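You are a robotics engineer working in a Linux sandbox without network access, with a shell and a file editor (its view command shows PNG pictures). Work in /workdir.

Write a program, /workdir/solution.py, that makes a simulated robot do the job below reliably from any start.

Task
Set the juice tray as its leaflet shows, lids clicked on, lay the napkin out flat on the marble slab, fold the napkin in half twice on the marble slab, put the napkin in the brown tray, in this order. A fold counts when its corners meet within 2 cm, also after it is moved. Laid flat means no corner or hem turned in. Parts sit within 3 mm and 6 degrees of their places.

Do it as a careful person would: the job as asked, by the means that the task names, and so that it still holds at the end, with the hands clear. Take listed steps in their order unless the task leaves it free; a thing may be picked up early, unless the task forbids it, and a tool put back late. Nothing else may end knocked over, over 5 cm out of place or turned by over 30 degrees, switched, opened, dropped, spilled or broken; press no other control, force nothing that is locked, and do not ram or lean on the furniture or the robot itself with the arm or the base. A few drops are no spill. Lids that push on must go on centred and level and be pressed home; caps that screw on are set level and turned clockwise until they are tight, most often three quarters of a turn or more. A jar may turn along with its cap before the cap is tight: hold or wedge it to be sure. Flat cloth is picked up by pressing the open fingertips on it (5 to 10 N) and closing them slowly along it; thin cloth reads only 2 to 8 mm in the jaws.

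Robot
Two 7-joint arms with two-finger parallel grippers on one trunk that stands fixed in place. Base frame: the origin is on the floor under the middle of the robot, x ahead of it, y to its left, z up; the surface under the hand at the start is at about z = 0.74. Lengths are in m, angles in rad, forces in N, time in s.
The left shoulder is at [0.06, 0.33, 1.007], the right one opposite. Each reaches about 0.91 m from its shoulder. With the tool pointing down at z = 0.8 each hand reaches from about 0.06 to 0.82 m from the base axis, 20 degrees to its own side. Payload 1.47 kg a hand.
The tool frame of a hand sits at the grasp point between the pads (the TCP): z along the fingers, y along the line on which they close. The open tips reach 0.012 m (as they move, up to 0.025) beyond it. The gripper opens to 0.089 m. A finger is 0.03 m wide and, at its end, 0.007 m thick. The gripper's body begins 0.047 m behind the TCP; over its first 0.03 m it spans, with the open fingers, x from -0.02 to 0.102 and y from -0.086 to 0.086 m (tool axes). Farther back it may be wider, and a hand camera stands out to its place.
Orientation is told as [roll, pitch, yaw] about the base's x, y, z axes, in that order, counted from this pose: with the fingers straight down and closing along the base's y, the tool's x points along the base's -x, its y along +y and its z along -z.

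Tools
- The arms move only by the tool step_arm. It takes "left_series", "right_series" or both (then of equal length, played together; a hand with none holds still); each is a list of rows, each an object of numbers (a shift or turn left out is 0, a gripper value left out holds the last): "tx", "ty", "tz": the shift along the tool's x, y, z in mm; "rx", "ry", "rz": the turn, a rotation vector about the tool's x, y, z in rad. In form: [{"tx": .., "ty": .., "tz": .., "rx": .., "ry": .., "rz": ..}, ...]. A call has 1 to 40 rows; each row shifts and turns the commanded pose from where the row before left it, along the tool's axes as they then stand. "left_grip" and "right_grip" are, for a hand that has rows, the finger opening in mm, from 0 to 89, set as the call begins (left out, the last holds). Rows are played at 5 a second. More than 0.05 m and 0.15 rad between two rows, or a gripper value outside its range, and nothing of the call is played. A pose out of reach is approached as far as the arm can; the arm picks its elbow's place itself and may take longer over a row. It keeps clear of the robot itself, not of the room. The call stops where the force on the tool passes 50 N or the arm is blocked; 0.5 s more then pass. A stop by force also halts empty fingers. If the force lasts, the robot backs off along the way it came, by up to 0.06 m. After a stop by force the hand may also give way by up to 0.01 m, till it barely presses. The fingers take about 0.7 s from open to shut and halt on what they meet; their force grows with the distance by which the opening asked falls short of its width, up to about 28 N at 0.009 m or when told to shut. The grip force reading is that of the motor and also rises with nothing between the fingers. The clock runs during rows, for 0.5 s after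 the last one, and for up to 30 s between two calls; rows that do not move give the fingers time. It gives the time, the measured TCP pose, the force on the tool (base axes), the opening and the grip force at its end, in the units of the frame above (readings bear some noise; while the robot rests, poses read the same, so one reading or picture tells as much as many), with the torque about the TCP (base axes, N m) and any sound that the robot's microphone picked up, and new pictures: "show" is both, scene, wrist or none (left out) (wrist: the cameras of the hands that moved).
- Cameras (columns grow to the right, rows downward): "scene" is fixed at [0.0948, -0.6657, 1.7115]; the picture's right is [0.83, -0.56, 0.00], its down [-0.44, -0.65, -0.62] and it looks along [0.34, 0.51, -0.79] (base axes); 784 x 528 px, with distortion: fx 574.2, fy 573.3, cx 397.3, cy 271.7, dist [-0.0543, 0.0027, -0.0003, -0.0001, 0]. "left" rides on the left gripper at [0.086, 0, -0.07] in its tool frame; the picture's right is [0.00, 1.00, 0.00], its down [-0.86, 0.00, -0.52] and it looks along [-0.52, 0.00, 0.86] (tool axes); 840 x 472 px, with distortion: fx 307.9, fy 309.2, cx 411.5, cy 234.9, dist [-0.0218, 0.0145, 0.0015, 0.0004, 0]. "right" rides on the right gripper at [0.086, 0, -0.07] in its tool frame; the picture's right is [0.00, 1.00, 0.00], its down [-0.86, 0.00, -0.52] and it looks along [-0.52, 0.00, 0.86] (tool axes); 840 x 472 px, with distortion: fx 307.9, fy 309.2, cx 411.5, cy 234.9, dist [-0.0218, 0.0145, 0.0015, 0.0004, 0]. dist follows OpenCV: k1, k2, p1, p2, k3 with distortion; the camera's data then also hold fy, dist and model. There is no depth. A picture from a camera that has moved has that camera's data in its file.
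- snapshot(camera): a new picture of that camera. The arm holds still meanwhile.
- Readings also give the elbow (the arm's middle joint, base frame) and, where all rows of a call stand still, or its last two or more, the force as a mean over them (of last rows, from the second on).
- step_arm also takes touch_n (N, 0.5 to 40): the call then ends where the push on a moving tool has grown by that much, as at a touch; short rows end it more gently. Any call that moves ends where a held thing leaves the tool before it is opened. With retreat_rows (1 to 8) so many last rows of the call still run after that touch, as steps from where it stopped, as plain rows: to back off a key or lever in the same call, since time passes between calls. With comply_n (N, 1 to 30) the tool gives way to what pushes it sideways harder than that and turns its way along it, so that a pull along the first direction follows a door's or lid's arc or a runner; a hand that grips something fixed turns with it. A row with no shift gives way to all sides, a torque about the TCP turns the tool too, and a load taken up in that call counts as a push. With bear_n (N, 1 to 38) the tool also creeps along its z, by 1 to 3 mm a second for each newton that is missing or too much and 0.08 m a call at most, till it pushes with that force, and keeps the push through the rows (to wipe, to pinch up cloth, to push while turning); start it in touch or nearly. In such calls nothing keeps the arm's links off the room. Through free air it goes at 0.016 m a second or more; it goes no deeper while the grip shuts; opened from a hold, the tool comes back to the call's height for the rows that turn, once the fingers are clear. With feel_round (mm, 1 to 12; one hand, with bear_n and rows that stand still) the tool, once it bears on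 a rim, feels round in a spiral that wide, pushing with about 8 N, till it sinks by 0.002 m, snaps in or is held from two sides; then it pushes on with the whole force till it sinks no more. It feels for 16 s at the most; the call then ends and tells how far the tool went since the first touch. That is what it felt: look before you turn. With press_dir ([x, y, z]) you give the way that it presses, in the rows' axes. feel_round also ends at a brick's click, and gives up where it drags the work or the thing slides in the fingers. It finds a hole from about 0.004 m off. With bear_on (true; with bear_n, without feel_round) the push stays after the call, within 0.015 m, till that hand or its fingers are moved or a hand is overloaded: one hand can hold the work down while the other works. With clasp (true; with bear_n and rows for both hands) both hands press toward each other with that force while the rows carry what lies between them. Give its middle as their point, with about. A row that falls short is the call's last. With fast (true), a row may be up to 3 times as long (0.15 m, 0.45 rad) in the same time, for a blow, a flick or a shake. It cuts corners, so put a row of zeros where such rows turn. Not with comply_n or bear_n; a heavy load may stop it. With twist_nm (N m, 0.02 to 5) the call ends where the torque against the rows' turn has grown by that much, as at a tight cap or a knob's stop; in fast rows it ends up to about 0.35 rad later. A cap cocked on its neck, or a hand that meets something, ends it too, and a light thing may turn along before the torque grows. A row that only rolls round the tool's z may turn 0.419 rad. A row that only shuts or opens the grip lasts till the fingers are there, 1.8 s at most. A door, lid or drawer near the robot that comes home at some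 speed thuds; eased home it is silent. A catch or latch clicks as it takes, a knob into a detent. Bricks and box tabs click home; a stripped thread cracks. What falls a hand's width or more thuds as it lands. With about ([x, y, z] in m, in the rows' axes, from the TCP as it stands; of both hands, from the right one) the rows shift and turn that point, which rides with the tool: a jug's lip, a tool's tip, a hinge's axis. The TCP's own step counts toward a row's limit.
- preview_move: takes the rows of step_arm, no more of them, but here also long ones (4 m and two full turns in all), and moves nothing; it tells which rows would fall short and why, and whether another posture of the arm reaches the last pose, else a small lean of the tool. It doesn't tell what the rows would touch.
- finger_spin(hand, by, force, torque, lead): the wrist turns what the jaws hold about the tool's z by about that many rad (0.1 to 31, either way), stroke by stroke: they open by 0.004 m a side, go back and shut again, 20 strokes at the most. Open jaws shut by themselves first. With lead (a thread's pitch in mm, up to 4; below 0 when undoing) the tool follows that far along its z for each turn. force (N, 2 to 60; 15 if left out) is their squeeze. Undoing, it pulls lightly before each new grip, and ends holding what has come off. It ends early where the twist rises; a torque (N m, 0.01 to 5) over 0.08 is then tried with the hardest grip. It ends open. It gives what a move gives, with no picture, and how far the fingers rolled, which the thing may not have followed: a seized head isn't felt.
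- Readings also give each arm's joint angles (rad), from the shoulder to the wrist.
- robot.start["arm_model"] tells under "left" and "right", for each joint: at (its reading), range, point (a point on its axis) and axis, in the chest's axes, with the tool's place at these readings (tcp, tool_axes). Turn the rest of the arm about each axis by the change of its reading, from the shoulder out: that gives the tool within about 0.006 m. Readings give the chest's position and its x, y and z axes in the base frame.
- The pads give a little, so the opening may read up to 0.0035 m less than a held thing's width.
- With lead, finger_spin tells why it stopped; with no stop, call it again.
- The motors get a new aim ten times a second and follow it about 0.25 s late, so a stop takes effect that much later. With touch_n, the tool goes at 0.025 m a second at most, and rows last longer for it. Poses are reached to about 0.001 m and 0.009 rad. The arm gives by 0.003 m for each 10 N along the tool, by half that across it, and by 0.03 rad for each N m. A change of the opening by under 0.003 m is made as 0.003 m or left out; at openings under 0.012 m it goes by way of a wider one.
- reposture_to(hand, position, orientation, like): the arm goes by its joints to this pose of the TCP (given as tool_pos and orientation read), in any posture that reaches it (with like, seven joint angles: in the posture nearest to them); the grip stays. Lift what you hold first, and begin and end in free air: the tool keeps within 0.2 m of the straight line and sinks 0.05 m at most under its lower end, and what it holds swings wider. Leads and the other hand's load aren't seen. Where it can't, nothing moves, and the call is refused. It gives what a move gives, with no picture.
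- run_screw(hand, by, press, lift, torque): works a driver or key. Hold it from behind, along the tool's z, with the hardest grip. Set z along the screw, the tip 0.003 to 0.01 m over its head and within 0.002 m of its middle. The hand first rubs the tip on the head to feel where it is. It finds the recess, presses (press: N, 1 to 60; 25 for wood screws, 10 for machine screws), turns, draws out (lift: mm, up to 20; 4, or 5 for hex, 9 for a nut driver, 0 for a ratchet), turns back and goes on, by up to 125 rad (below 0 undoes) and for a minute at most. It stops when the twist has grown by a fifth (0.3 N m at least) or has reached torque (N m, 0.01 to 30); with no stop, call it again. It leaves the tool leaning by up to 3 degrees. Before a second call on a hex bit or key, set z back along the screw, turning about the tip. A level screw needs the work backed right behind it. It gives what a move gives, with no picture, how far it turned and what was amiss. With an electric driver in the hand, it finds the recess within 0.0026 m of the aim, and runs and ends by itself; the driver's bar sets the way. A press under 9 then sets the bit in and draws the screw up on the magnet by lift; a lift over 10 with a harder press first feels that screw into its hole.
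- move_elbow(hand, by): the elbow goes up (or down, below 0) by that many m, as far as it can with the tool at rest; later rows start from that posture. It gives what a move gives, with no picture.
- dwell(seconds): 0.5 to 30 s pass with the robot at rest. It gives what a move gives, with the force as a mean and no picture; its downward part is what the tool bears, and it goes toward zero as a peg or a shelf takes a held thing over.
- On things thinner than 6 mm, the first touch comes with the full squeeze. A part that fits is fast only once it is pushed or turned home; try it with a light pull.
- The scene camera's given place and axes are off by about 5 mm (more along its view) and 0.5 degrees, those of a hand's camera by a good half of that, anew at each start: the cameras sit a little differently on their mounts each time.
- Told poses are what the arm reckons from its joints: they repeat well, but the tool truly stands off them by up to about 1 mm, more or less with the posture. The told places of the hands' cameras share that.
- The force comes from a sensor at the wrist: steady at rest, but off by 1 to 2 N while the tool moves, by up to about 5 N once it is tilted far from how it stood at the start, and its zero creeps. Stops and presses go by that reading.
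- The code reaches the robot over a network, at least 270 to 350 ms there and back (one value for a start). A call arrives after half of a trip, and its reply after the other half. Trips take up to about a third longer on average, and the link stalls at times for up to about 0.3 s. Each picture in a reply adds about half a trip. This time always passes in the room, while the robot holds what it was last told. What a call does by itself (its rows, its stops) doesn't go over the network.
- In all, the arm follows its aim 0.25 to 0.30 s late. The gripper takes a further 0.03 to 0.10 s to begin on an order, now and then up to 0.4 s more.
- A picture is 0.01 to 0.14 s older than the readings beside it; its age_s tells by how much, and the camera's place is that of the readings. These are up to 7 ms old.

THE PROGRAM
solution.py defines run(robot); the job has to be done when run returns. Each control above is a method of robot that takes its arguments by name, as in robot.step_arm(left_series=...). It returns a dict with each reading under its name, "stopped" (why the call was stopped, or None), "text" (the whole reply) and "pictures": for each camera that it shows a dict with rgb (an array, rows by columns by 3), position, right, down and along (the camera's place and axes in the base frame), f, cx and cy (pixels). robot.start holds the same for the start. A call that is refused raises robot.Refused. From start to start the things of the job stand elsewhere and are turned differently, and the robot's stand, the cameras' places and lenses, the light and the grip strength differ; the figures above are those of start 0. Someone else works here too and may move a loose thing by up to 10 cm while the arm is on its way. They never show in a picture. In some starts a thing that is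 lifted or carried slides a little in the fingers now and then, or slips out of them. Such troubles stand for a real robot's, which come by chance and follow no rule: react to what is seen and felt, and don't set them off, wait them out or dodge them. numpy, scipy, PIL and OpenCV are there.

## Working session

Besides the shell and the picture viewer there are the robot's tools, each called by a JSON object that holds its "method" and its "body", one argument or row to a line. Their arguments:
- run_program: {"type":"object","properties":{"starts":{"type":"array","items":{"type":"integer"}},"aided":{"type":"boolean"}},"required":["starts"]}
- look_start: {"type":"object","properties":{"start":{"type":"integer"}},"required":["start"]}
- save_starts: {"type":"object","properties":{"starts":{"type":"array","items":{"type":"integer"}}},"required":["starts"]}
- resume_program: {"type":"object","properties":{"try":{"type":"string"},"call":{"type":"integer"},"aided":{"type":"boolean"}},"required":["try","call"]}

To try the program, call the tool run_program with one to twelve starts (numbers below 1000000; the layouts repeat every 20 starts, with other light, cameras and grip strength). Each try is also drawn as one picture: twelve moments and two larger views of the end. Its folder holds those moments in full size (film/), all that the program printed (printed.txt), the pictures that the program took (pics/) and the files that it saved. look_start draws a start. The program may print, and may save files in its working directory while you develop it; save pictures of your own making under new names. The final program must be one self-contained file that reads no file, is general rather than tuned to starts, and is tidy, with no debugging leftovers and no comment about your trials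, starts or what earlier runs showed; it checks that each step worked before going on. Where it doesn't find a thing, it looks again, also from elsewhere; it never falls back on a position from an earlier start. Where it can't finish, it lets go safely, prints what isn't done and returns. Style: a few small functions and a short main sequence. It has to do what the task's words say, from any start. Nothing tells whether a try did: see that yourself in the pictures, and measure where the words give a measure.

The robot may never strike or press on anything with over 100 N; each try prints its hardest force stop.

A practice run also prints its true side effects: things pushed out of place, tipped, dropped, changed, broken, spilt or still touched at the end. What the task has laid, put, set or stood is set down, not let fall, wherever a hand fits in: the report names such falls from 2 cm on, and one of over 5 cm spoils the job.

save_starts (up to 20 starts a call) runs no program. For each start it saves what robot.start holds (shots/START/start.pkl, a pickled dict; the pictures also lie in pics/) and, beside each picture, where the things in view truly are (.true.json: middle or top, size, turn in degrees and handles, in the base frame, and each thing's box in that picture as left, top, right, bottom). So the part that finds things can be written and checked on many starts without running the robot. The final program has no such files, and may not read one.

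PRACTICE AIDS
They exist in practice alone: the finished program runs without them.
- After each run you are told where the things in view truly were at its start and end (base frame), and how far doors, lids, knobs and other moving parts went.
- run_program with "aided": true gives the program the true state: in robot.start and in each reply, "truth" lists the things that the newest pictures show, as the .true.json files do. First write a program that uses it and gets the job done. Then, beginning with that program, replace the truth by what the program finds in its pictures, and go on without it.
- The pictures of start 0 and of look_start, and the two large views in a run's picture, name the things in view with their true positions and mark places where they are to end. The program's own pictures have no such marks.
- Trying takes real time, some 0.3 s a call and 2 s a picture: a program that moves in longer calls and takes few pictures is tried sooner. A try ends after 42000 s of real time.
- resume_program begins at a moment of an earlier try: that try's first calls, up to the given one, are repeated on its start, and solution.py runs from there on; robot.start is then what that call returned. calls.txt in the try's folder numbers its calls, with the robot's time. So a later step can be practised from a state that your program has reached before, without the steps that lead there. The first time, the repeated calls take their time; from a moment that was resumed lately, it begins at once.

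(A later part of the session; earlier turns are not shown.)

```bash
cd /workdir && cat src/d_napkin.py
```

```text
# ---------------------------------------------------------------- seeing the napkin

SIDE = 0.273
JUT = 0.024                       # how far a folded end is slid out over the table's edge
PINCH = 0.038                     # the opening that raises one even loop of this cloth
EVEN_LOOP = 0.00175               # the jaws read less when they hold only one flank of that loop
NEAR_LEFT = 2.45
ROUNDS = 30  #D
#F ROUNDS = 60
HANDS = ("left", "right")
OUTWARD = {"left": 1, "right": -1}


class Sheet:
    """The napkin as one view shows it on the table: its outline and the box round that."""

    def __init__(self, view, centre):
        self.points = lattice(centre - 0.36, centre + 0.36, 0.001, TABLE + 0.002)
        pixels = view.pixels(self.points)
        self.top = cv2.remap(view.rgb, pixels, None, cv2.INTER_LINEAR) + 8.0
        self.blueness = np.log(self.top[..., 2] / self.top[..., 0]) * view.shows(pixels)
        mask = ndimage.binary_opening(self.blueness > 0.36, iterations=2).astype(np.uint8)
        contours = cv2.findContours(mask, cv2.RETR_EXTERNAL, cv2.CHAIN_APPROX_NONE)[0]
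        contour = max(contours, key=cv2.contourArea, default=np.zeros((1, 1, 2), np.int32))
        self.outline = lookup(self.points, contour[:, 0])[:, :2]
        self.share = 1e-6 * cv2.contourArea(contour) / SIDE ** 2
        self.centroid = self.outline.mean(0)
        self.angle = np.radians((45 - cv2.minAreaRect(contour)[2]) % 90 - 45)
        self.axes = np.array([towards(self.angle), towards(self.angle + np.pi / 2)])
        local = self.outline @ self.axes.T
        self.size, self.middle = np.ptp(local, axis=0), (local.min(0) + local.max(0)) / 2 @ self.axes

    def corner(self, ahead, left):
        """The outline's point that lies farthest along one of the box's diagonals."""
        return self.outline[(self.outline @ (vec(ahead, left) @ self.axes)).argmax()]

    def end(self, left):
        """The middle between the two left corners, or the two right ones."""
        return (self.corner(1, left) + self.corner(-1, left)) / 2

    def sides(self):
        """The lengths of the far, right, near and left side."""
        corners = np.array([self.corner(*way) for way in ((1, 1), (1, -1), (-1, -1), (-1, 1))])
        return apart(corners, np.roll(corners, -1, 0))

    def skew(self):
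        """How much longer the diagonal through the far left corner is than the other one."""
        return apart(self.corner(1, 1), self.corner(-1, -1)) - apart(self.corner(-1, 1), self.corner(1, -1))

    def bluntest(self):
        """How far the bluntest corner falls short of the box's corner, and its heading."""
        ways = [vec(ahead, left) for ahead in (1, -1) for left in (1, -1)]
        return max((unit(way) @ (way * self.size / 2 - self.axes @ (self.corner(*way) - self.middle)), heading(way @ self.axes))
                   for way in ways)

    def is_neat(self):
        """Whether the cloth shows no strong wrinkles and no notch at a corner."""
        inside = ndimage.binary_erosion(self.blueness > 0.36, iterations=7)
        shading = ndimage.gaussian_gradient_magnitude(np.log(self.top[..., 2]), 1.5)
        return np.percentile(shading[inside], 95) < 0.037 and self.bluntest()[0] < 0.0145

    def tips(self):
        """The outline's sharp points, each with the heading into the cloth and how far it is from square."""
        def spokes(reach):
            before, after = (unit(np.roll(self.outline, k, 0) - self.outline) for k in (reach, -reach))
            return (heading(before.T) - heading(after.T)) % (2 * np.pi), heading((before + after).T)

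        (angle, inward), (wide, _) = spokes(26), spokes(52)
        sharp = (angle == ndimage.minimum_filter1d(angle, 41, mode="wrap")) & (angle < 2.8)
        return list(zip(self.outline[sharp], inward[sharp], (abs(angle - 1.6) + abs(wide - 1.6))[sharp]))

    def best_corner(self, side, liking):
        """The tip most like a corner whose neighbour shows too, with some liking for one side of the napkin."""
        def cost(tip):
            point, inward, flaw = tip
            neighbour = point + SIDE * towards(inward - np.pi / 4)
            hem = min(0.5 * other[2] + 6 * apart(other[0], neighbour) for other in tips)
            return flaw + min(hem, 0.8) + liking * abs(wrapped(heading(point - self.centroid) - side))

        tips = self.tips()
        return min(tips, key=cost)


def make_way(rig, hand, place):
    """Takes a hand aside, so that the other one can get to a place."""
    side = OUTWARD[hand]
    if side * (rig.aim[hand][0][1] - place[1]) < 0.35:
        rig.rise(hand, 0.96)
        rig.go(hand, (vec(0.38, place[1] + 0.45 * side, 1.0), frame(-side * 1.9)))


def look_down(rig, hand, centre):
    side = OUTWARD[hand]
    make_way(rig, HANDS[side > 0], centre)
    rig.rise(hand, 0.88 if side > 0 else 0.98)
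    rig.go(hand, reaching(hand, at(centre - (0, 0.085 * side), TABLE + 0.25), -side * np.pi / 2, (0, 0.45 * side)), grip=OPEN)
    return Sheet(rig.look(hand), centre)


def table_edge(rig, slab):
    """The y at which the wood ends, to the left of the slab."""
    sheet = look_down(rig, "left", slab + (0, 0.2))
    profile, y = np.median(sheet.blueness[220:500], 0), sheet.points[0, :, 1]
    return y[(ndimage.gaussian_filter1d(profile, 2, order=1) * (abs(y - slab[1] - 0.28) < 0.1)).argmax()]


# ---------------------------------------------------------------- handling cloth

def paths(way):
    """Each hand's list of poses, from a list of both hands' poses."""
    return {hand: [poses[hand] for poses in way] for hand in way[0]}


def sideways(x, y, height, lean):
    """A pose of the left hand with its fingers leaning along y."""
    return tipped(vec(x, y, TABLE + height), frame(np.pi, (0, lean)))


def press(rig, spots, opening, force):
    """Sets the fingertips down on the cloth; spots holds each hand's place and yaw."""
    low = {}
    for hand, (spot, yaw) in spots.items():
        rig.go(hand, reaching(hand, at(spot, TABLE + 0.07), yaw), grip=opening)
        position, axes = reaching(hand, at(spot, TABLE + 0.007), yaw)
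        tips_back = 0.013 * (max(opening - 0.02, 0) / 0.069) ** 2.2
        low[hand] = [(position + (abs(axes[2, :2]) @ (0.015, opening / 2 + 0.007) - tips_back) * UP, axes)]
    rig.move(low, step=0.03)
    rig.shift(spots, hold=4, bear_n=force)


def shut(rig, hands, **options):
    """Shuts the fingers on cloth, anew where they have halted with little force."""
    for _ in range(3):
        rig.shift(hands, grip=0, hold=1)
        log('   shut', hold_state(rig, hands))  #D
        hands = [hand for hand in hands if rig.state[hand + "_grasp_force"] < 15 or rig.width(hand) > 0.008]
        if not hands:
            break
        rig.shift(hands, grip=max(map(rig.width, hands)) + 0.004, hold=2, **options)


def keep_cloth(rig, hands, least=0.0005):
    for hand in hands:
        keep_hold(rig, hand, least)


def pinch(rig, spots, opening):
    press(rig, spots, opening, 8)
    rig.shift(spots, grip=0.0045, hold=2, bear_n=8)
    shut(rig, list(spots), bear_n=3)
    rig.shift(spots, 0.02 * UP, step=0.01)
    keep_cloth(rig, spots)


def slide(rig, spots, opening, shifts, turn=0.0):
    """Shifts and turns the cloth under lightly pressing fingertips."""
    press(rig, spots, opening, 3)
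    ways = {}
    for (hand, (_, yaw)), shift in zip(spots.items(), shifts):
        tip = rig.aim[hand][0] + TIP * rig.aim[hand][1][:, 2]
        ways[hand] = [reaching(hand, tip + at(shift, 0) * part, yaw + turn * part) for part in (0.25, 0.5, 0.75, 1)]
    rig.move(ways, step=0.012, bear_n=3)
    rig.shift(spots, 0.05 * UP)


def scoop(rig, x, edge):
    """Takes an end that juts out over the table's edge by its faces, lifting it where it droops."""
    rig.go("left", sideways(x, edge + 0.06, 0.1, -0.6))
    rig.move({"left": [sideways(x, edge + 0.05, -0.008, -1.6), sideways(x, edge + 0.001, -0.008, -1.6)]}, grip=0.054)
    rig.move({"left": [sideways(x, edge + 0.002, 0.01, -1.6), sideways(x, edge + 0.003, 0.024, -1.57)]}, step=0.008)
    rig.move({"left": [sideways(x, edge + 0.003, 0.01, -1.55)]}, grip=0.014, hold=1)
    shut(rig, ["left"])
    log('NOTE scoop', hold_state(rig, ['left']), rig.force('left'))  #D
    keep_cloth(rig, ["left"])


def set_down(rig, hand):
    """Lowers whatever a hand still holds, opens it and lifts it clear."""
    if 0.0005 < rig.width(hand) < 0.06 and rig.state[hand + "_grasp_force"] > 10:
        rig.shift([hand], min(TABLE + 0.05 - rig.aim[hand][0][2], 0) * UP, touch_n=4)
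    rig.shift([hand], grip=min(rig.width(hand) + 0.03, OPEN), hold=2)
    rig.rise(hand, 0.86)


# ---------------------------------------------------------------- the napkin's steps

class Napkin:
    """The steps of the napkin's work, each with the check of what it should leave."""

    def __init__(self, rig, slab, tray):
        self.rig, self.slab, self.tray = rig, slab, tray
        log('   TRAY', mm(tray))  #D
        rig.reposture("left", at(slab, 1.0), 4.4)
        tag('edge')  #D
        self.edge = table_edge(rig, slab)
        log('   EDGE', mm(self.edge - slab[1]))  #D
        self.spreads, self.drags, self.pulls, self.folds = 0, 5, 0, 0
        self.combed, self.doubled, self.turn_left = True, False, 0.0
        self.find(slab + (0.2, 0.05))

    def look_at(self, place):
        self.sheet = look_down(self.rig, "right" if place[1] < self.slab[1] - 0.2 else "left", place)

    def find(self, centre):
        """Looks at the napkin where it should be, else wherever it may have got to."""
        for place in (centre, self.slab, self.slab + (0.2, 0), self.slab + (0, 0.2), self.tray):
            self.look_at(place)
            if self.sheet.share > 0.05:
                if apart(self.sheet.middle, place) > 0.06:
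                    self.look_at(self.sheet.middle)
                show(self.sheet)  #D
                return
        raise Trouble("the napkin was not found")

    def take_corner(self, hand, tip):
        """Pinches a corner across the hem that leads to the other hand."""
        point, inward, _ = tip
        log('   corner', hand, mm(point), round(tip[2], 2))  #D
        along, across = inward - OUTWARD[hand] * np.pi / 4, inward + OUTWARD[hand] * np.pi / 4
        pinch(self.rig, {hand: (point + 0.018 * towards(along) + 0.032 * towards(across), along)}, PINCH)

    def twirl(self, spot, goal, turn):
        """Slides the napkin by one spot to a goal, turning it on the way."""
        slide(self.rig, {"left": (spot, bearing("left", spot) + np.pi - turn / 2)}, 0.085, [goal - spot], turn)

    def turn_round(self):
        """Turns the napkin till its best corner points to the near left."""
        spot, goal = self.sheet.centroid, self.slab + (0.05, 0)
        turn = wrapped(NEAR_LEFT - heading(self.sheet.best_corner(2.4 * self.spreads, 0.1)[0] - spot))
        log('NOTE turn', round(turn, 2))  #D
        self.twirl(spot, goal, turn)
        tag('turned')  #D
        self.find(goal)

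    def spread(self):
        """Takes the napkin by two neighbouring corners, lets it hang and lays it down toward the robot."""
        def hem(x, height):
            return {hand: reaching(hand, at(self.slab + (x, 0.01 + 0.114 * side), TABLE + height), -side * np.pi / 2)
                    for hand, side in OUTWARD.items()}

        rig, near = self.rig, np.clip((0.39, 0.33), self.slab + (-0.125, 0.08), self.slab + (-0.09, 0.13))
        self.spreads, self.drags, self.pulls, self.combed = self.spreads + 1, 0, 0, False
        tip = self.sheet.best_corner(NEAR_LEFT, 2)
        self.take_corner("left", tip)
        rig.rise("left", TABLE + min(0.075, 0.3 * apart(tip[0], near)))
        rig.go("left", reaching("left", at(near, TABLE + 0.04), -np.pi / 2), step=0.025)
        keep_cloth(rig, ["left"])
        rig.go("right", reaching("right", at(near + (0.03, -0.29), TABLE + 0.22), 1.57, (0, -0.4)), grip=OPEN)
        tag('second')  #D
        sheet = Sheet(rig.look("right"), near)
        show(sheet)  #D
        tips = [tip for tip in sheet.tips() if apart(tip[0], near) > 0.16 and tip[0][1] < near[1] - 0.08]
        if not tips:
            raise Slipped
        self.take_corner("right", min(tips, key=lambda tip: tip[0][1] + abs(apart(tip[0], near) - 0.24) + 0.06 * tip[2]))
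        rig.move(paths([hem(-0.03, 0.1), hem(0.05, 0.2), hem(0.1, 0.26), hem(0.17, 0.26)]), step=0.025, hold=2)
        log('   hang', hold_state(rig, HANDS), rig.force('left'), rig.force('right'))  #D
        keep_cloth(rig, HANDS)
        rig.move(paths([hem(0.17, 0.23), hem(0.12, 0.205), hem(0.07, 0.16), hem(-0.02, 0.075), hem(-0.135, 0.03),
                        hem(-0.13, 0.016), hem(-0.12, 0.008)]), step=0.02)
        rig.shift(HANDS, grip=PINCH, hold=3)
        rig.shift(HANDS, 0.08 * UP)

    def shake_out(self):
        """Lifts the napkin by its top layer, so that its folds fall open, and trails it onto the slab."""
        rig, spot = self.rig, self.sheet.centroid
        make_way(rig, "right", spot)
        rig.go("left", reaching("left", at(spot, 0.9), bearing("left", spot) + np.pi))
        pinch(rig, {"left": (spot, bearing("left", spot) + np.pi)}, PINCH)
        log('NOTE shake', hold_state(rig, ['left']))  #D
        rig.go("left", reaching("left", at(spot, TABLE + 0.3), bearing("left", spot) + np.pi), step=0.025)
        way = [reaching("left", at(self.slab + (x, 0), TABLE + height), np.pi) for x, height in
               ((0.14, 0.3), (0.13, 0.22), (0.06, 0.12), (-0.05, 0.015))]
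        rig.go("left", way[0], step=0.025, hold=3)
        rig.move({"left": way[1:]}, step=0.025)
        rig.shift(["left"], grip=PINCH, hold=2)
        self.doubled = False

    def smooth(self):
        """Draws two corners away from the rest, which rolls out the ridges and brings the napkin onto the slab."""
        sheet = self.sheet
        ahead = 1 if sheet.corner(1, 1)[0] + sheet.corner(1, -1)[0] < 2 * self.slab[0] + SIDE + 0.012 else -1
        corners = {hand: sheet.corner(ahead, side) for hand, side in OUTWARD.items()}
        span = apart(*corners.values())
        span += np.clip(SIDE - 0.003 - span, 0, 0.03)
        shifts = [self.slab + (ahead * (SIDE / 2 + 0.012), side * span / 2) - corners[hand] for hand, side in OUTWARD.items()]
        needed = np.clip(SIDE + 0.005 - min(sheet.sides()[1::2]), 0.025, 0.07)
        extra = vec(ahead * max(needed - ahead * np.mean(shifts, 0)[0], 0), 0)
        spots = {hand: (corners[hand] - (0.025 * ahead, 0.028 * side) @ sheet.axes, -side * np.pi / 2)
                 for hand, side in OUTWARD.items()}
        slide(self.rig, spots, 0.02, [shift + extra for shift in shifts])
        self.drags += 1

    def square_up(self):
        """Pulls the ends of the shorter diagonal apart."""
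        sheet, skew = self.sheet, self.sheet.skew()
        ways = {hand: vec(-side * np.sign(skew), side) for hand, side in OUTWARD.items()}
        spots = {hand: (sheet.corner(*way) - 0.026 * way @ sheet.axes, -way[1] * np.pi / 2) for hand, way in ways.items()}
        log('NOTE square', mm(skew))  #D
        slide(self.rig, spots, 0.02, [(abs(skew) / 4 + 0.003) * unit(way @ sheet.axes) for way in ways.values()])
        self.pulls += 1

    def comb(self):
        """Slides a tucked corner out over the table's edge and back, which turns it out."""
        out, turn = vec(self.slab[0] + 0.02, self.edge - 0.085), wrapped(np.pi / 2 - self.sheet.bluntest()[1])
        log('NOTE comb', round(turn, 2))  #D
        self.twirl(self.sheet.middle, out, turn)
        tag('combing'); show(look_down(self.rig, "left", out))  #D
        self.twirl(out, self.slab, np.pi / 4)
        self.drags, self.combed = 0, True

    def lay_flat(self):
        if self.is_smooth():
            self.square_up()
        elif not self.combed and self.drags > 1 and 0.015 < self.sheet.bluntest()[0] < 0.055:
            self.comb()
        elif self.drags < 5 and self.sheet.share > (0.7, 0.86, 0.9, 0.92, 0.93)[self.drags]:
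            self.smooth()
        elif self.doubled or self.sheet.centroid[1] < self.slab[1] - 0.12:
            self.shake_out()
        else:
            if self.spreads:
                self.turn_round()
            self.spread()
        return self.slab

    def is_smooth(self):
        """Whether the napkin, smoothed both ways, shows in full on the slab, with even sides."""
        sheet = self.sheet
        even = np.ptp(sheet.sides()) < 0.004 + 0.001 * (self.drags + self.pulls) and sheet.share > 0.95 - 0.004 * self.drags
        return self.drags > 1 and even and sheet.bluntest()[0] < 0.015 and abs(sheet.outline - self.slab).max() < 0.172

    def is_flat(self):
        return self.is_smooth() and abs(self.sheet.skew()) < 0.005 * (1 + self.pulls)

    def fold_once(self):
        """Lifts the napkin by its midline and lays the two hanging halves down together."""
        def crease(x, height, lean=0.0):
            return {hand: reaching(hand, at(goal + (x, side * half), TABLE + height), -side * np.pi / 2, (lean, 0))
                    for hand, side in OUTWARD.items()}

        rig, across = self.rig, unit(self.sheet.end(1) - self.sheet.end(-1))
        spots = {hand: (self.sheet.end(side) - 0.028 * side * across, heading(-side * across))
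                 for hand, side in OUTWARD.items()}
        half, goal = apart(spots["left"][0], spots["right"][0]) / 2, vec(max(0.35, self.slab[0] - 0.145) + 0.025, self.slab[1])
        self.drags, self.folds = 0, self.folds + 1
        pinch(rig, spots, PINCH)
        keep_cloth(rig, HANDS, EVEN_LOOP if self.folds % 4 else 0)
        self.doubled = True
        rig.move(paths([crease(self.sheet.middle[0] - goal[0], 0.14), crease(0.2, 0.145)]), step=0.025, hold=3)
        keep_cloth(rig, HANDS)
        rig.move(paths([crease(0.19, 0.122), crease(0.15, 0.104, 0.05), crease(0.095, 0.083, 0.15),
                        crease(0.04, 0.045, 0.35), crease(0, 0.014, 0.55)]), step=0.02)
        rig.shift(HANDS, grip=0.02, hold=1)
        rig.move(paths([crease(-0.035, 0.032, 0.55), crease(-0.035, 0.1, 0.3), crease(0, 0.2)]), step=0.02)
        rig.reposture("right", at(self.slab * (0, 1) + (0.36, -0.45), 1.05), 1.5)
        rig.reposture("left", at(self.slab, 1.0), 4.4)
        return goal + (0.04, 0)

    def is_strip(self):
        return self.is_folded(SIDE / 2 + 0.002, SIDE) and (self.sheet.end(1)[1] > self.edge - 0.015 or self.sheet.is_neat())

    def is_folded(self, depth, width):
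        """Whether the outline is a full box of that size; an end that juts out may droop."""
        sheet, droops = self.sheet, self.sheet.end(1)[1] > self.edge
        misfit = sheet.size - (depth, width)
        misfit[1] -= max(min(misfit[1], 0), -0.025) * droops
        return abs(misfit).max() < 0.016 and sheet.share * SIDE ** 2 > 0.88 * sheet.size.prod() - 0.002 * droops

    def juts(self, width):
        return abs(self.sheet.end(-1)[1] + width - self.edge - JUT) < 0.01 and abs(self.sheet.angle) < 0.07

    def slide_strip(self):
        """Slides the strip till its left end juts out over the table's edge."""
        sheet = self.sheet
        spot = sheet.end(-1) + min(SIDE - 0.06, self.edge - 0.03 - sheet.end(-1)[1]) * sheet.axes[1]
        goal = vec(max(0.35, self.slab[0] - 0.155) + SIDE / 4, self.edge + JUT - SIDE + apart(spot, sheet.end(-1)))
        slide(self.rig, {"left": (spot, sheet.angle - np.pi / 2)}, 0.075, [goal - spot], -sheet.angle)
        return vec(goal[0], self.edge - 0.1)

    def fold_again(self):
        """Takes the strip's jutting end by its faces and turns it over like a page."""
        rig, far = self.rig, self.sheet.corner(1, -1)
        start = vec(self.sheet.corner(1, 1)[0] - 0.05, self.edge + 0.003)
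        goal = vec(far[0] - 0.05, 2 * self.sheet.end(-1)[1] + SIDE - 0.007 - start[1])
        scoop(rig, start[0], self.edge)
        way = ((0.02, 0.02, -1.2), (0.12, 0.05, -0.8), (0.3, 0.075, -0.3), (0.55, 0.075, 0.15), (0.8, 0.05, 0.55),
               (0.95, 0.027, 0.8), (1, 0.015, 0.9))
        rig.move({"left": [sideways(*(start + part * (goal - start)), height, lean) for part, height, lean in way]},
                 step=0.02, touch_n=12)
        log('   paged', hold_state(rig, ["left"]), rig.force("left"))  #D
        rig.shift(["left"], grip=0.012, hold=2)
        rig.move({"left": [sideways(*(goal - (0, 0.035)), 0.018, 0.9), sideways(*(goal - (0, 0.05)), 0.1, 0.3)]}, step=0.015)
        self.turn_left = np.pi
        return goal + (-0.023, 0.04)

    def is_packet(self):
        return self.is_folded(SIDE / 2 + 0.004, SIDE / 2 + 0.002)

    def slide_packet(self):
        """Turns the packet's open end to the table's edge; once it is turned, slides that end out over it."""
        sheet, out = self.sheet, -0.04 if self.turn_left else JUT
        goal = vec(max(0.36, self.slab[0] - 0.1), self.edge + out - SIDE / 4)
        turn, self.turn_left = -sheet.angle - self.turn_left, 0.0
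        spot = sheet.end(-1) + SIDE / 4 * sheet.axes[1]
        slide(self.rig, {"left": (spot, sheet.angle - np.pi / 2)}, 0.075, [goal - spot], turn)
        return goal

    def put_in_tray(self):
        """Scoops up the packet's jutting end, takes it by its faces and lays the packet into the tray."""
        rig, x, edge, (to_x, to_y) = self.rig, self.sheet.corner(-1, 1)[0] + 0.052, self.edge, self.tray - (0.012, 0)
        scoop(rig, x, edge)
        rig.move({"left": [sideways(x, edge + 0.008, 0.03, -1.3), sideways(x, edge - 0.02, 0.08, -0.8),
                           sideways(x, edge - 0.06, 0.16, -0.3), sideways(to_x, to_y - 0.07, 0.16, -0.3)]}, step=0.025)
        keep_cloth(rig, ["left"])
        way = ((-0.068, 0.126, -0.3), (-0.04, 0.102, -0.45), (0.005, 0.066, -0.65), (0.045, 0.022, -0.75))
        rig.move({"left": [sideways(to_x, to_y + y, height, lean) for y, height, lean in way]}, step=0.015, touch_n=12)
        log('   laid', hold_state(rig, ["left"]), rig.force("left"))  #D
        rig.shift(["left"], grip=rig.width("left") + 0.014, hold=2)
        rig.move({"left": [sideways(to_x, to_y + 0.075, 0.038, -0.75), sideways(to_x, to_y + 0.09, 0.1, -0.4),
                           sideways(to_x, to_y + 0.09, 0.22, 0)]}, step=0.015)
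        return self.tray

    def is_in_tray(self):
        return self.is_packet() and abs(self.sheet.outline - self.tray).max() < 0.105


def do_napkin(rig, slab, tray):
    """Takes the steps in turn; a step that has changed nothing is repeated, a spoilt fold begun anew."""
    napkin, stage = Napkin(rig, slab, tray), 0
    steps = ((napkin.lay_flat, napkin.is_flat), (napkin.fold_once, napkin.is_strip),
             (napkin.slide_strip, lambda: napkin.is_strip() and napkin.juts(SIDE)), (napkin.fold_again, napkin.is_packet),
             (napkin.slide_packet, lambda: napkin.is_packet() and napkin.juts(SIDE / 2)), (napkin.put_in_tray, napkin.is_in_tray))
    for _ in range(ROUNDS):
        step = steps[stage][0]
        try:
            log('STEP', step.__name__, f"t={rig.state['time']:.0f}")  #D
            place = step()
        except Slipped:
            log('   SLIPPED', hold_state(rig, HANDS))  #D
            print("The fingers lost the napkin or did not get it.")
            for hand in HANDS:
                set_down(rig, hand)
            place = slab
        tag(step.__name__)  #D
        napkin.find(place)
        while stage >= 0 and not steps[stage][1]():
            stage -= 1
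        stage += 1
        if stage == len(steps):
            return
    raise Trouble("the napkin is not folded and in the tray")
```

```bash
cd /workdir && ls runs | tail -5; ls runs/*068* | head -30; D=$(ls -d runs/*068*106* 2>/dev/null | head -1); echo $D; cat dev/sm.py | head -30
```

```text
068_start119
068_start120
068_start121
068_start122
068_start123
runs/068_start106:
calls.log
calls.txt
film
film.png
log.txt
p001_l_marble.pkl
p002_l_marble.pkl
p003_l_marble.pkl
p004_l_marble.pkl
p005_l_marble.pkl
p006_r_marble.pkl
p007_r_marble.pkl
p008_r_marble.pkl
p009_r_marble.pkl
p010_r_marble.pkl
p011_r_survey.pkl
p012_r_survey.pkl
p013_r_survey.pkl
p014_r_survey.pkl
p015_r_overmiddlering.pkl
p016_r_overshaker.pkl
p017_r_nearshaker.pkl
p018_r_gotshaker.pkl
p019_r_heldshaker.pkl
p020_r_overshaker.pkl
p021_r_overnearring.pkl
p022_r_overorangecup.pkl
p023_r_nearorangecup.pkl
p024_r_gotorangecup.pkl
runs/068_start106
#!/usr/bin/env python
"""compact napkin summary: sm.py RUN [starts] [-n maxsteps]"""
import sys,re,glob
a=sys.argv[1:]; n=99
if '-n' in a: i=a.index('-n'); n=int(a[i+1]); a=a[:i]+a[i+2:]
run=a[0]; ds=sorted(glob.glob(f'/workdir/runs/{run}_start*'),key=lambda d:int(d.split('start')[1].split('_')[0]))
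for d in ds:
    s=d.split('start')[1]
    if a[1:] and s not in a[1:]: continue
    try: L=open(d+'/log.txt').read().split('\n')
    except FileNotFoundError: print('==',s,'no log'); continue
    out=[];cur='';k=0;on=False;odd=0
    for l in L:
        if 'EDGE' in l: on=True
        if not on: continue
        if l.startswith('STEP'):
            out.append(cur+(f' !{odd}' if odd else '')); odd=0; k+=1
            if k>n: cur='...'; break
            cur=' '+l.split()[1][:12]
        elif 'SHEET' in l:
            m=re.search(r'SHEET (p\d+) (\S*) .*size (\S+) ang (\S+) area (\S+) sides (\S+) \|(.*)',l)
            t=re.sub(r'\[\[.*','',m[7]).replace('open ','o').replace('top ','h').strip()
            cur+=f" {m[1]} {m[5][:4]}"+(f" {m[3]}" if 'lay_flat' not in m[2] and m[2] not in('second','edge','turned') else f" {m[6]}" if float(m[5])>0.85 else '')+f" ({t})"
        elif l.startswith('   corner'): p=l.split(); cur+=f" {p[1][0].upper()}{p[3]}"
        elif l.startswith('   hang'): cur+=' hang '+'/'.join(re.findall(r'w([\d.]+)',l))
        elif 'SLIPPED' in l: cur+=' SLIP'
        elif l.startswith('NOTE'): cur+=l[4:]
        elif 'out of reach' in l or 'stopped in' in l or 'REFUSED' in l: odd+=1
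        elif 'Trouble' in l or 'Error' in l: cur+=' '+l[-60:]
    out.append(cur+(f' !{odd}' if odd else ''))
```

```bash
cd /workdir && cat src/a_core.py && cat src/z_main.py
```

```text
"""Sets the juice tray, then lays the napkin flat, folds it twice and puts it in the tray."""
from dataclasses import dataclass
from functools import cached_property

import cv2
import numpy as np
from scipy import ndimage
from scipy.optimize import least_squares
from scipy.spatial.transform import Rotation

TABLE = 0.74
TIP = 0.025                       # nearly shut fingertips beyond the TCP
OPEN = 0.089
SHOULDER = {"left": np.array([0.06, 0.33]), "right": np.array([0.06, -0.33])}
FINGERS_DOWN = np.diag([-1.0, 1.0, -1.0])
UP = np.array([0.0, 0.0, 1.0])


class Trouble(Exception):
    """A step that could not be done."""


class Slipped(Exception):
    """The fingers have lost what they should hold."""


# ---------------------------------------------------------------- geometry

def vec(*values):
    return np.array(values, float)


def at(xy, z):
    return vec(xy[0], xy[1], z)


def unit(v):
    return v / (np.linalg.norm(v, axis=-1, keepdims=True) + 1e-12)


def apart(a, b):
    return np.linalg.norm((a - b)[..., :2], axis=-1)


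def heading(v):
    return np.arctan2(v[1], v[0])


def towards(angle):
    return vec(np.cos(angle), np.sin(angle))


def wrapped(angle):
    return heading(towards(angle))


def turned(rotvec):
    return Rotation.from_rotvec(rotvec).as_matrix()


def turn_between(first, second):
    return Rotation.from_matrix(first.T @ second).as_rotvec()


def frame(yaw, lean=(0, 0)):
    """Tool axes for a yaw, with the fingers leaning along the level vector lean (rad)."""
    return turned([lean[1], -lean[0], 0]) @ turned(yaw * UP) @ FINGERS_DOWN


def yaw_and_lean(axes):
    lean = unit(axes[:2, 2]) * np.arctan2(np.linalg.norm(axes[:2, 2]), -axes[2, 2])
    return heading(-(turned([-lean[1], lean[0], 0]) @ axes)[:, 0]), lean


def bearing(hand, position):
    return heading(position[:2] - SHOULDER[hand])


def wrist_turn(hand, position, yaw):
    """The yaw counted from the arm's own direction; the wrist cannot pass through 0."""
    return (yaw - bearing(hand, position)) % (2 * np.pi)


def tipped(tip, axes):
    """The pose that puts the fingertips at tip."""
    return tip - TIP * axes[:, 2], axes


def reaching(hand, tip, yaw, lean=(0, 0)):
    """The pose that puts the fingertips at tip, leaning out or in as far as the arm needs."""
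    out = unit(tip[:2] - SHOULDER[hand])
    for extra in sorted(np.arange(-0.5, 1.0, 0.025), key=abs):
        axes = frame(yaw, np.array(lean) + extra * out)
        wrist = tip - 0.289 * axes[:, 2] - at(SHOULDER[hand], 1.007)
        if np.linalg.norm(wrist) < 0.69 and np.linalg.norm(wrist[:2]) > 0.232:
            break
    return tipped(tip, axes)


def lattice(low, high, step, z):
    """Points of a level rectangle; rows run along x and columns along y."""
    x, y = np.meshgrid(np.arange(low[0], high[0], step), np.arange(low[1], high[1], step), indexing="ij")
    return np.stack([x, y, np.full_like(x, z)], -1)


def combinations(*ranges):
    """All rows of numbers from ranges round zero, each given as the count of steps to either side and their size."""
    values = [np.arange(-count, count + 1) * step for count, step in ranges]
    return np.stack(np.meshgrid(*values), -1).reshape(-1, len(ranges))


def lookup(points, pixels):
    """The points of a lattice at pixels (column, row) of a picture drawn on it."""
    return points[0, 0] + np.asarray(pixels, float) @ (np.array([points[0, 1], points[1, 0]]) - points[0, 0])


# ---------------------------------------------------------------- the robot

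class Rig:
    """Keeps the commanded pose of both hands, and how their cameras are mounted."""

    def __init__(self, robot):
        self.robot, self.state, self.snaps = robot, robot.start, 0
        self.aim = {hand: self.pose(hand) for hand in SHOULDER}
        self.mount = {}

    def pose(self, hand):
        axes = Rotation.from_euler("xyz", self.state[hand + "_orientation"]).as_matrix() @ FINGERS_DOWN
        return np.array(self.state[hand + "_tool_pos"]), axes

    def width(self, hand):
        return self.state[hand + "_grip_width"]

    def force(self, hand):
        return np.array(self.state[hand + "_force"])

    def rows(self, paths, step):
        """Cuts the hands' ways into rows of equal number."""
        rows = {hand: [] for hand in paths}
        now = {hand: self.aim[hand] for hand in paths}
        for goals in zip(*paths.values()):
            legs = {hand: (position - now[hand][0], turn_between(now[hand][1], axes))
                    for hand, (position, axes) in zip(paths, goals)}
            count = 1 + int(max(max(np.linalg.norm(shift) / step, np.linalg.norm(turn) / 0.14)
                                for shift, turn in legs.values()))
            for hand, (shift, turn) in legs.items():
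                for i in range(count):
                    values = np.r_[1000 * shift @ now[hand][1] @ turned(turn * i / count), turn] / count
                    rows[hand].append(dict(zip(("tx", "ty", "tz", "rx", "ry", "rz"), values.tolist())))
            now = dict(zip(paths, goals))
        return rows

    def move(self, paths, grip=None, step=0.045, hold=0, **options):
        """Leads hands through lists of (position, axes); tells whether they got to the end."""
        rows = {hand: series + [{"tx": 0.0}] * hold for hand, series in self.rows(paths, step).items()}
        grips = {} if grip is None else {hand + "_grip": 1000 * float(min(grip, OPEN)) for hand in paths}
        for first in range(0, len(next(iter(rows.values()))), 40):
            series = {hand + "_series": rows[hand][first:first + 40] for hand in paths}
            self.state = self.robot.step_arm(**series, **grips, **options)
            self.snaps += "snap" in str(self.state.get("heard"))
            cut = self.state["stopped"] or any("out of reach" in key for key in self.state)
            if cut:
                break
        for hand, path in paths.items():
            self.track(hand, *path[-1], cut, "bear_n" in options)
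        return not cut

    def track(self, hand, position, axes, cut, crept):
        """Draws the aim toward the readings: wholly after a stop, gently in free air, not under load."""
        shift, turn = self.pose(hand)[0] - position, turn_between(axes, self.pose(hand)[1])
        free = np.linalg.norm(self.force(hand)) < 4
        follow = 1 if cut or crept or free and np.linalg.norm(shift) > 0.003 else 0.3 * free
        swing = 1 if cut or free and np.linalg.norm(turn) > 0.02 else 0.3 * free
        self.aim[hand] = position + follow * shift, axes @ turned(swing * turn)

    def shift(self, hands, by=(0, 0, 0), **options):
        return self.move({hand: [(self.aim[hand][0] + by, self.aim[hand][1])] for hand in hands}, **options)

    def rise(self, hand, z, **options):
        return self.shift([hand], max(z - self.aim[hand][0][2], 0) * UP, **options)

    def go(self, hand, pose, **options):
        """Goes straight to a pose, turning the wrist the way round that its joint allows."""
        ends = []
        for position, axes in (self.aim[hand], pose):
            yaw, lean = yaw_and_lean(axes)
            ends.append(np.r_[position, wrist_turn(hand, position, yaw), lean])
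        way = [(p[:3], frame(bearing(hand, p) + p[3], p[4:])) for p in np.linspace(*ends, 5)[1:]]
        return self.move({hand: way}, **options)

    def reposture(self, hand, position, turn):
        """Goes by the joints to an upright pose, with the elbow up and the wrist not flipped."""
        yaw = wrapped(bearing(hand, position) + turn)
        side, out = np.sign(SHOULDER[hand][1]), 3.5 * (apart(position[:2], SHOULDER[hand]) - 0.47)
        like = vec(-side * bearing(hand, position), out, 0, 1.9 - out, 0, 1.25, side * (turn - np.pi))
        try:
            self.state = self.robot.reposture_to(hand=hand, position=position.tolist(),
                                                 orientation=[0, 0, float(yaw)], like=like.tolist())
            self.aim[hand] = self.pose(hand) if self.state["stopped"] else (position, frame(yaw))
        except self.robot.Refused:
            self.go(hand, (position, frame(yaw)))

    def park(self, hand):
        self.rise(hand, 0.98)
        self.reposture(hand, at(SHOULDER[hand] * (1, 1.6) + (0.27, 0), 1.02), np.pi)

    def look(self, hand, pose=None):
        if pose is not None:
            self.go(hand, pose)
        picture, (position, axes) = self.robot.snapshot(camera=hand)["pictures"][hand], self.pose(hand)
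        told = np.transpose([picture["right"], picture["down"], picture["along"]])
        self.mount.setdefault(hand, np.r_[(picture["position"] - position) @ axes, turn_between(axes, told)])
        return View(picture, (position, axes), self.mount[hand])
def run(robot):
    robot = spy_on(robot)  #D
    rig = Rig(robot)
    try:
        scene = Scene(rig, find_slab(rig))
        log('SLAB', mm(scene.slab), truth('marble slab'))  #D
        set_tray(scene)
        do_napkin(rig, scene.slab, scene.tray()[0])
        check_tray(scene)
        print("The tray is set and the folded napkin lies in it.")
    except (Trouble, robot.Refused) as trouble:
        log(traceback.format_exc()[-400:])  #D
        print(f"Not finished: {trouble}. Any steps after that one are not done either.")
        for hand in HANDS:
            set_down(rig, hand)
    for hand in HANDS:
        rig.park(hand)
    log('END', f"t={rig.state['time']:.0f}")  #D
```

```bash
cd /workdir && grep -n "EDGE\|SLAB" runs/068_start106/log.txt; grep -n "SHEET" runs/068_start106/log.txt | sed -n '7,14p' | cut -c1-260; tail -32 runs/068_start106/calls.log | cut -c1-260
```

```text
5:SLAB [412,228] true[415,225,740] t
73:   EDGE 241
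92:  [292] SHEET p66 fold_once mid [425,227] size [138,279] ang 0.0 area 0.504 sides [277,131,275,134] | open 0.52 top 11 gaps [4,10] 
94:  [300] SHEET p67 slide_strip mid [420,324] size [137,280] ang -0.0 area 0.502 sides [277,132,275,133] | open 0.52 top 8 gaps [6,10] 
96:  [308] SHEET p68 slide_strip mid [420,325] size [138,280] ang -0.01 area 0.502 sides [277,132,275,132] | open 0.51 top 7 gaps [5,10] 
98:  [316] SHEET p69 slide_strip mid [420,325] size [138,281] ang -0.01 area 0.502 sides [278,132,275,131] | open 0.51 top 7 gaps [5,10] 
100:  [324] SHEET p70 slide_strip mid [420,326] size [137,280] ang 0.0 area 0.501 sides [278,131,275,132] | open 0.51 top 7 gaps [5,10] 
102:  [332] SHEET p71 slide_strip mid [422,335] size [137,281] ang 0.0 area 0.503 sides [279,132,275,133] | open 0.52 top 7 gaps [6,10] 
104:  [340] SHEET p72 slide_strip mid [422,335] size [138,281] ang 0.0 area 0.502 sides [279,131,275,132] | open 0.52 top 7 gaps [6,10] 
106:  [348] SHEET p73 slide_strip mid [421,336] size [138,281] ang 0.01 area 0.504 sides [279,132,275,133] | open 0.52 top 8 gaps [6,10] 
[469] t=853  |l [417,419,835] F[0.0, 0.1, 1.1] w74.9 g0   W1996
[470] t=855  |l [416,418,764] F[0.2, 0.4, 0.7] w74.9 g0   W1999
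[471] t=856 bear_n=3 |l [417,418,762] F[0.0, 0.2, 1.0] w74.9 g0   W2003
[472] t=858 bear_n=3 |l [418,432,760] F[0.0, 0.2, 0.9] w74.9 g0   W2011
[473] t=859  |l [418,432,810] F[-0.3, 0.0, 0.8] w74.9 g0   W2016
[474] t=861  |l [418,432,881] F[0.2, -0.1, 1.0] w74.9 g0   W2018
[475] t=863  |l [419,274,1012] F[0.3, -0.6, 0.2] w88.7 g0   W2021
[476] pic p089_l_slide_strip
[477] t=866  |l [419,419,834] F[0.1, 0.0, 0.8] w74.9 g0   W2026
[478] t=868  |l [419,419,764] F[-0.2, 0.4, 1.2] w74.9 g0   W2029
[479] t=870 bear_n=3 |l [419,419,762] F[0.1, 0.1, 1.0] w74.9 g0   W2034
[480] t=871 bear_n=3 |l [418,434,759] F[-0.1, -0.2, 1.3] w74.9 g0   W2041
[481] t=872  |l [418,432,810] F[0.0, 0.0, 0.9] w74.9 g0   W2046
[482] t=874  |l [418,432,881] F[0.1, 0.2, 0.8] w74.9 g0   W2048
[483] t=876  |l [418,274,1013] F[0.3, -0.8, -0.2] w88.7 g0   W2051
[484] pic p090_l_slide_strip
[485] t=880  |l [419,420,836] F[0.1, 0.1, 1.0] w74.9 g0   W2056
[486] t=882  |l [419,421,764] F[0.0, 0.1, 1.0] w74.9 g0   W2061
[487] t=884 bear_n=3 |l [419,421,762] F[-0.1, 0.0, 0.9] w74.9 g0   W2065
[488] t=886 bear_n=3 |l [418,433,760] F[0.1, 0.0, 0.9] w74.9 g0   W2073
[489] t=887  |l [418,432,809] F[-0.1, 0.0, 0.7] w74.9 g0   W2079
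[490] t=888  |l [418,433,880] F[-0.2, 0.0, 0.8] w74.9 g0   W2081
[491] t=891  |l [418,274,1012] F[0.0, -0.6, 0.0] w88.7 g0   W2084
[492] pic p091_l_slide_strip
[493] t=893  |l [418,274,1013] F[0.1, -0.9, 0.0] w88.7 g0   W2087
[494] t=894  |l [418,274,1013] F[-0.1, -0.9, 0.1] w88.7 g0   W2088
[495] t=895  |r [360,-222,1050] F[0.8, -0.9, 0.2] w50.0 g0   W2090
[496] t=896  |r [360,-222,1050] F[0.6, -0.9, 0.1] w50.0 g0   W2091
[497] t=897  |l [418,274,1013] F[0.0, -0.9, 0.2] w88.7 g0   W2093
[498] t=900 reposture_to  |l [330,528,1020] F[0.2, 0.0, 0.8] w88.7 g0   W2096
[499] t=902  |r [360,-222,1050] F[0.6, -0.8, 0.2] w50.0 g0   W2098
[500] t=904 reposture_to  |r [329,-528,1020] F[0.6, -1.2, 0.7] w50.0 g0   W2101
```

```bash
cd /workdir && grep -n "bear_n\|pic p" runs/068_start106/calls.log | sed -n '/p059/,/p070/p' | cut -c1-200; echo; grep -n "bear_n\|pic p" runs/068_start117/calls.log | sed -n '/fold_once/,$p' | cut -c1-200 | head -30
```

```text
215:[215] pic p059_l_edge
218:[218] t=385 bear_n=8 |l [539,314,766] F[-1.6, -0.2, 8.4] w38.4 g1   W668
219:[219] t=388 bear_n=8 |l [540,314,766] F[-0.3, 0.0, 7.6] w4.4 g0   W681
225:[225] pic p060_r_second
228:[228] t=406 bear_n=8 |r [427,151,766] F[-0.7, -2.1, 8.6] w38.8 g2   W799
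229:[229] t=408 bear_n=8 |r [427,151,766] F[-0.3, -0.8, 8.9] w4.0 g0   W814
240:[240] pic p061_l_lay_flat
243:[243] pic p062_l_lay_flat
247:[247] t=447 bear_n=3 |l [448,381,768] F[0.0, 0.5, 0.8] w19.9 g0 |r [477,173,767] F[-0.3, -0.7, 4.7] w19.9 g0   W977
248:[248] t=450 bear_n=3 |l [539,332,767] F[-0.4, 0.0, 1.5] w19.9 g0 |r [532,118,767] F[-0.1, 0.5, 3.4] w19.9 g0   W994
254:[254] pic p063_l_lay_flat
258:[258] t=471 bear_n=3 |l [321,326,770] F[0.0, 0.5, 0.8] w19.6 g0 |r [312,116,767] F[-0.4, -1.2, 3.7] w19.9 g0   W1032
259:[259] t=473 bear_n=3 |l [289,335,767] F[0.4, 0.4, 2.2] w19.6 g0 |r [288,120,767] F[0.8, -1.3, 2.2] w19.9 g0   W1043
265:[265] pic p064_l_lay_flat
269:[269] t=492 bear_n=3 |l [313,334,768] F[0.0, 0.4, 0.7] w19.6 g0 |r [510,113,767] F[0.0, -1.4, 3.1] w19.9 g0   W1076
270:[270] t=493 bear_n=3 |l [308,339,767] F[0.8, -0.1, 3.1] w19.6 g0 |r [514,108,767] F[-0.6, 0.1, 3.3] w19.9 g0   W1084
276:[276] pic p065_l_lay_flat
280:[280] t=514 bear_n=8 |l [418,330,766] F[-1.0, -0.7, 7.3] w38.0 g0 |r [406,115,766] F[-0.6, -2.7, 9.0] w38.4 g1   W1119
281:[281] t=520 bear_n=8 |l [419,330,766] F[0.0, 1.2, 6.6] w4.4 g0 |r [405,116,767] F[-0.4, -1.3, 8.2] w2.9 g0   W1162
292:[292] pic p066_l_fold_once
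295:[295] t=552 bear_n=3 |l [423,303,762] F[0.1, 0.3, 0.8] w74.9 g0   W1301
296:[296] t=555 bear_n=3 |l [418,433,759] F[-0.4, -0.5, 3.9] w75.2 g1   W1320
300:[300] pic p067_l_slide_strip
303:[303] t=566 bear_n=3 |l [418,400,762] F[0.2, 0.3, 0.8] w74.9 g0   W1344
304:[304] t=568 bear_n=3 |l [418,433,760] F[0.2, 0.1, 0.6] w74.9 g0   W1354
308:[308] pic p068_l_slide_strip
311:[311] t=579 bear_n=3 |l [418,400,762] F[0.1, 0.4, 1.0] w74.9 g0   W1388
312:[312] t=581 bear_n=3 |l [419,433,760] F[0.0, 0.4, 0.9] w74.9 g0   W1397
316:[316] pic p069_l_slide_strip
319:[319] t=594 bear_n=3 |l [418,400,762] F[0.1, 0.3, 0.9] w74.9 g0   W1421
320:[320] t=596 bear_n=3 |l [418,432,760] F[0.3, 0.1, 0.7] w74.9 g0   W1428
324:[324] pic p070_l_slide_strip

352:[352] pic p078_l_fold_once
355:[355] t=676 bear_n=3 |l [425,302,762] F[0.3, -0.2, 1.0] w74.8 g0   W1584
356:[356] t=679 bear_n=3 |l [418,433,759] F[0.2, -1.1, 3.4] w75.2 g1   W1607
360:[360] pic p079_l_slide_strip
363:[363] t=693 bear_n=3 |l [414,409,762] F[0.2, -0.1, 1.1] w74.8 g0   W1646
364:[364] t=695 bear_n=3 |l [418,433,760] F[0.4, -0.5, 1.1] w74.8 g0   W1655
368:[368] pic p080_l_slide_strip
371:[371] t=708 bear_n=3 |l [415,418,762] F[0.3, -0.4, 1.0] w74.8 g0   W1682
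372:[372] t=709 bear_n=3 |l [419,434,760] F[0.3, -0.1, 1.0] w74.8 g0   W1690
376:[376] pic p081_l_slide_strip
379:[379] t=721 bear_n=3 |l [416,422,762] F[0.3, 0.1, 1.2] w74.8 g0   W1716
380:[380] t=722 bear_n=3 |l [419,433,760] F[-0.2, 0.0, 1.4] w74.8 g0   W1724
384:[384] pic p082_l_slide_strip
395:[395] pic p083_l_fold_again
398:[398] t=772 bear_n=3 |l [403,272,761] F[0.6, -0.1, 1.4] w74.8 g0   W1916
399:[399] t=778 bear_n=3 |l [360,360,760] F[0.6, -0.2, 3.7] w75.2 g1   W1958
403:[403] pic p084_l_slide_packet
406:[406] t=792 bear_n=3 |l [355,366,762] F[0.5, -0.2, 1.1] w74.8 g0   W1994
407:[407] t=795 bear_n=3 |l [361,425,760] F[0.6, -0.6, 2.0] w74.8 g0   W2012
411:[411] pic p085_l_slide_packet
414:[414] t=807 bear_n=3 |l [356,408,762] F[0.6, -0.1, 1.0] w74.8 g0   W2043
415:[415] t=809 bear_n=3 |l [360,424,761] F[0.8, -0.4, 1.7] w74.8 g0   W2055
419:[419] pic p086_l_slide_packet
422:[422] t=820 bear_n=3 |l [357,419,762] F[0.4, -0.1, 0.9] w74.8 g0   W2082
423:[423] t=822 bear_n=3 |l [360,424,761] F[0.0, -0.4, 2.1] w74.8 g1   W2093
427:[427] pic p087_l_slide_packet
441:[441] pic p088_r_put_in_tray
446:[446] pic p089_r_overfirststraw
449:[449] pic p090_r_overshaker
452:[452] pic p091_r_oversecondstraw
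```

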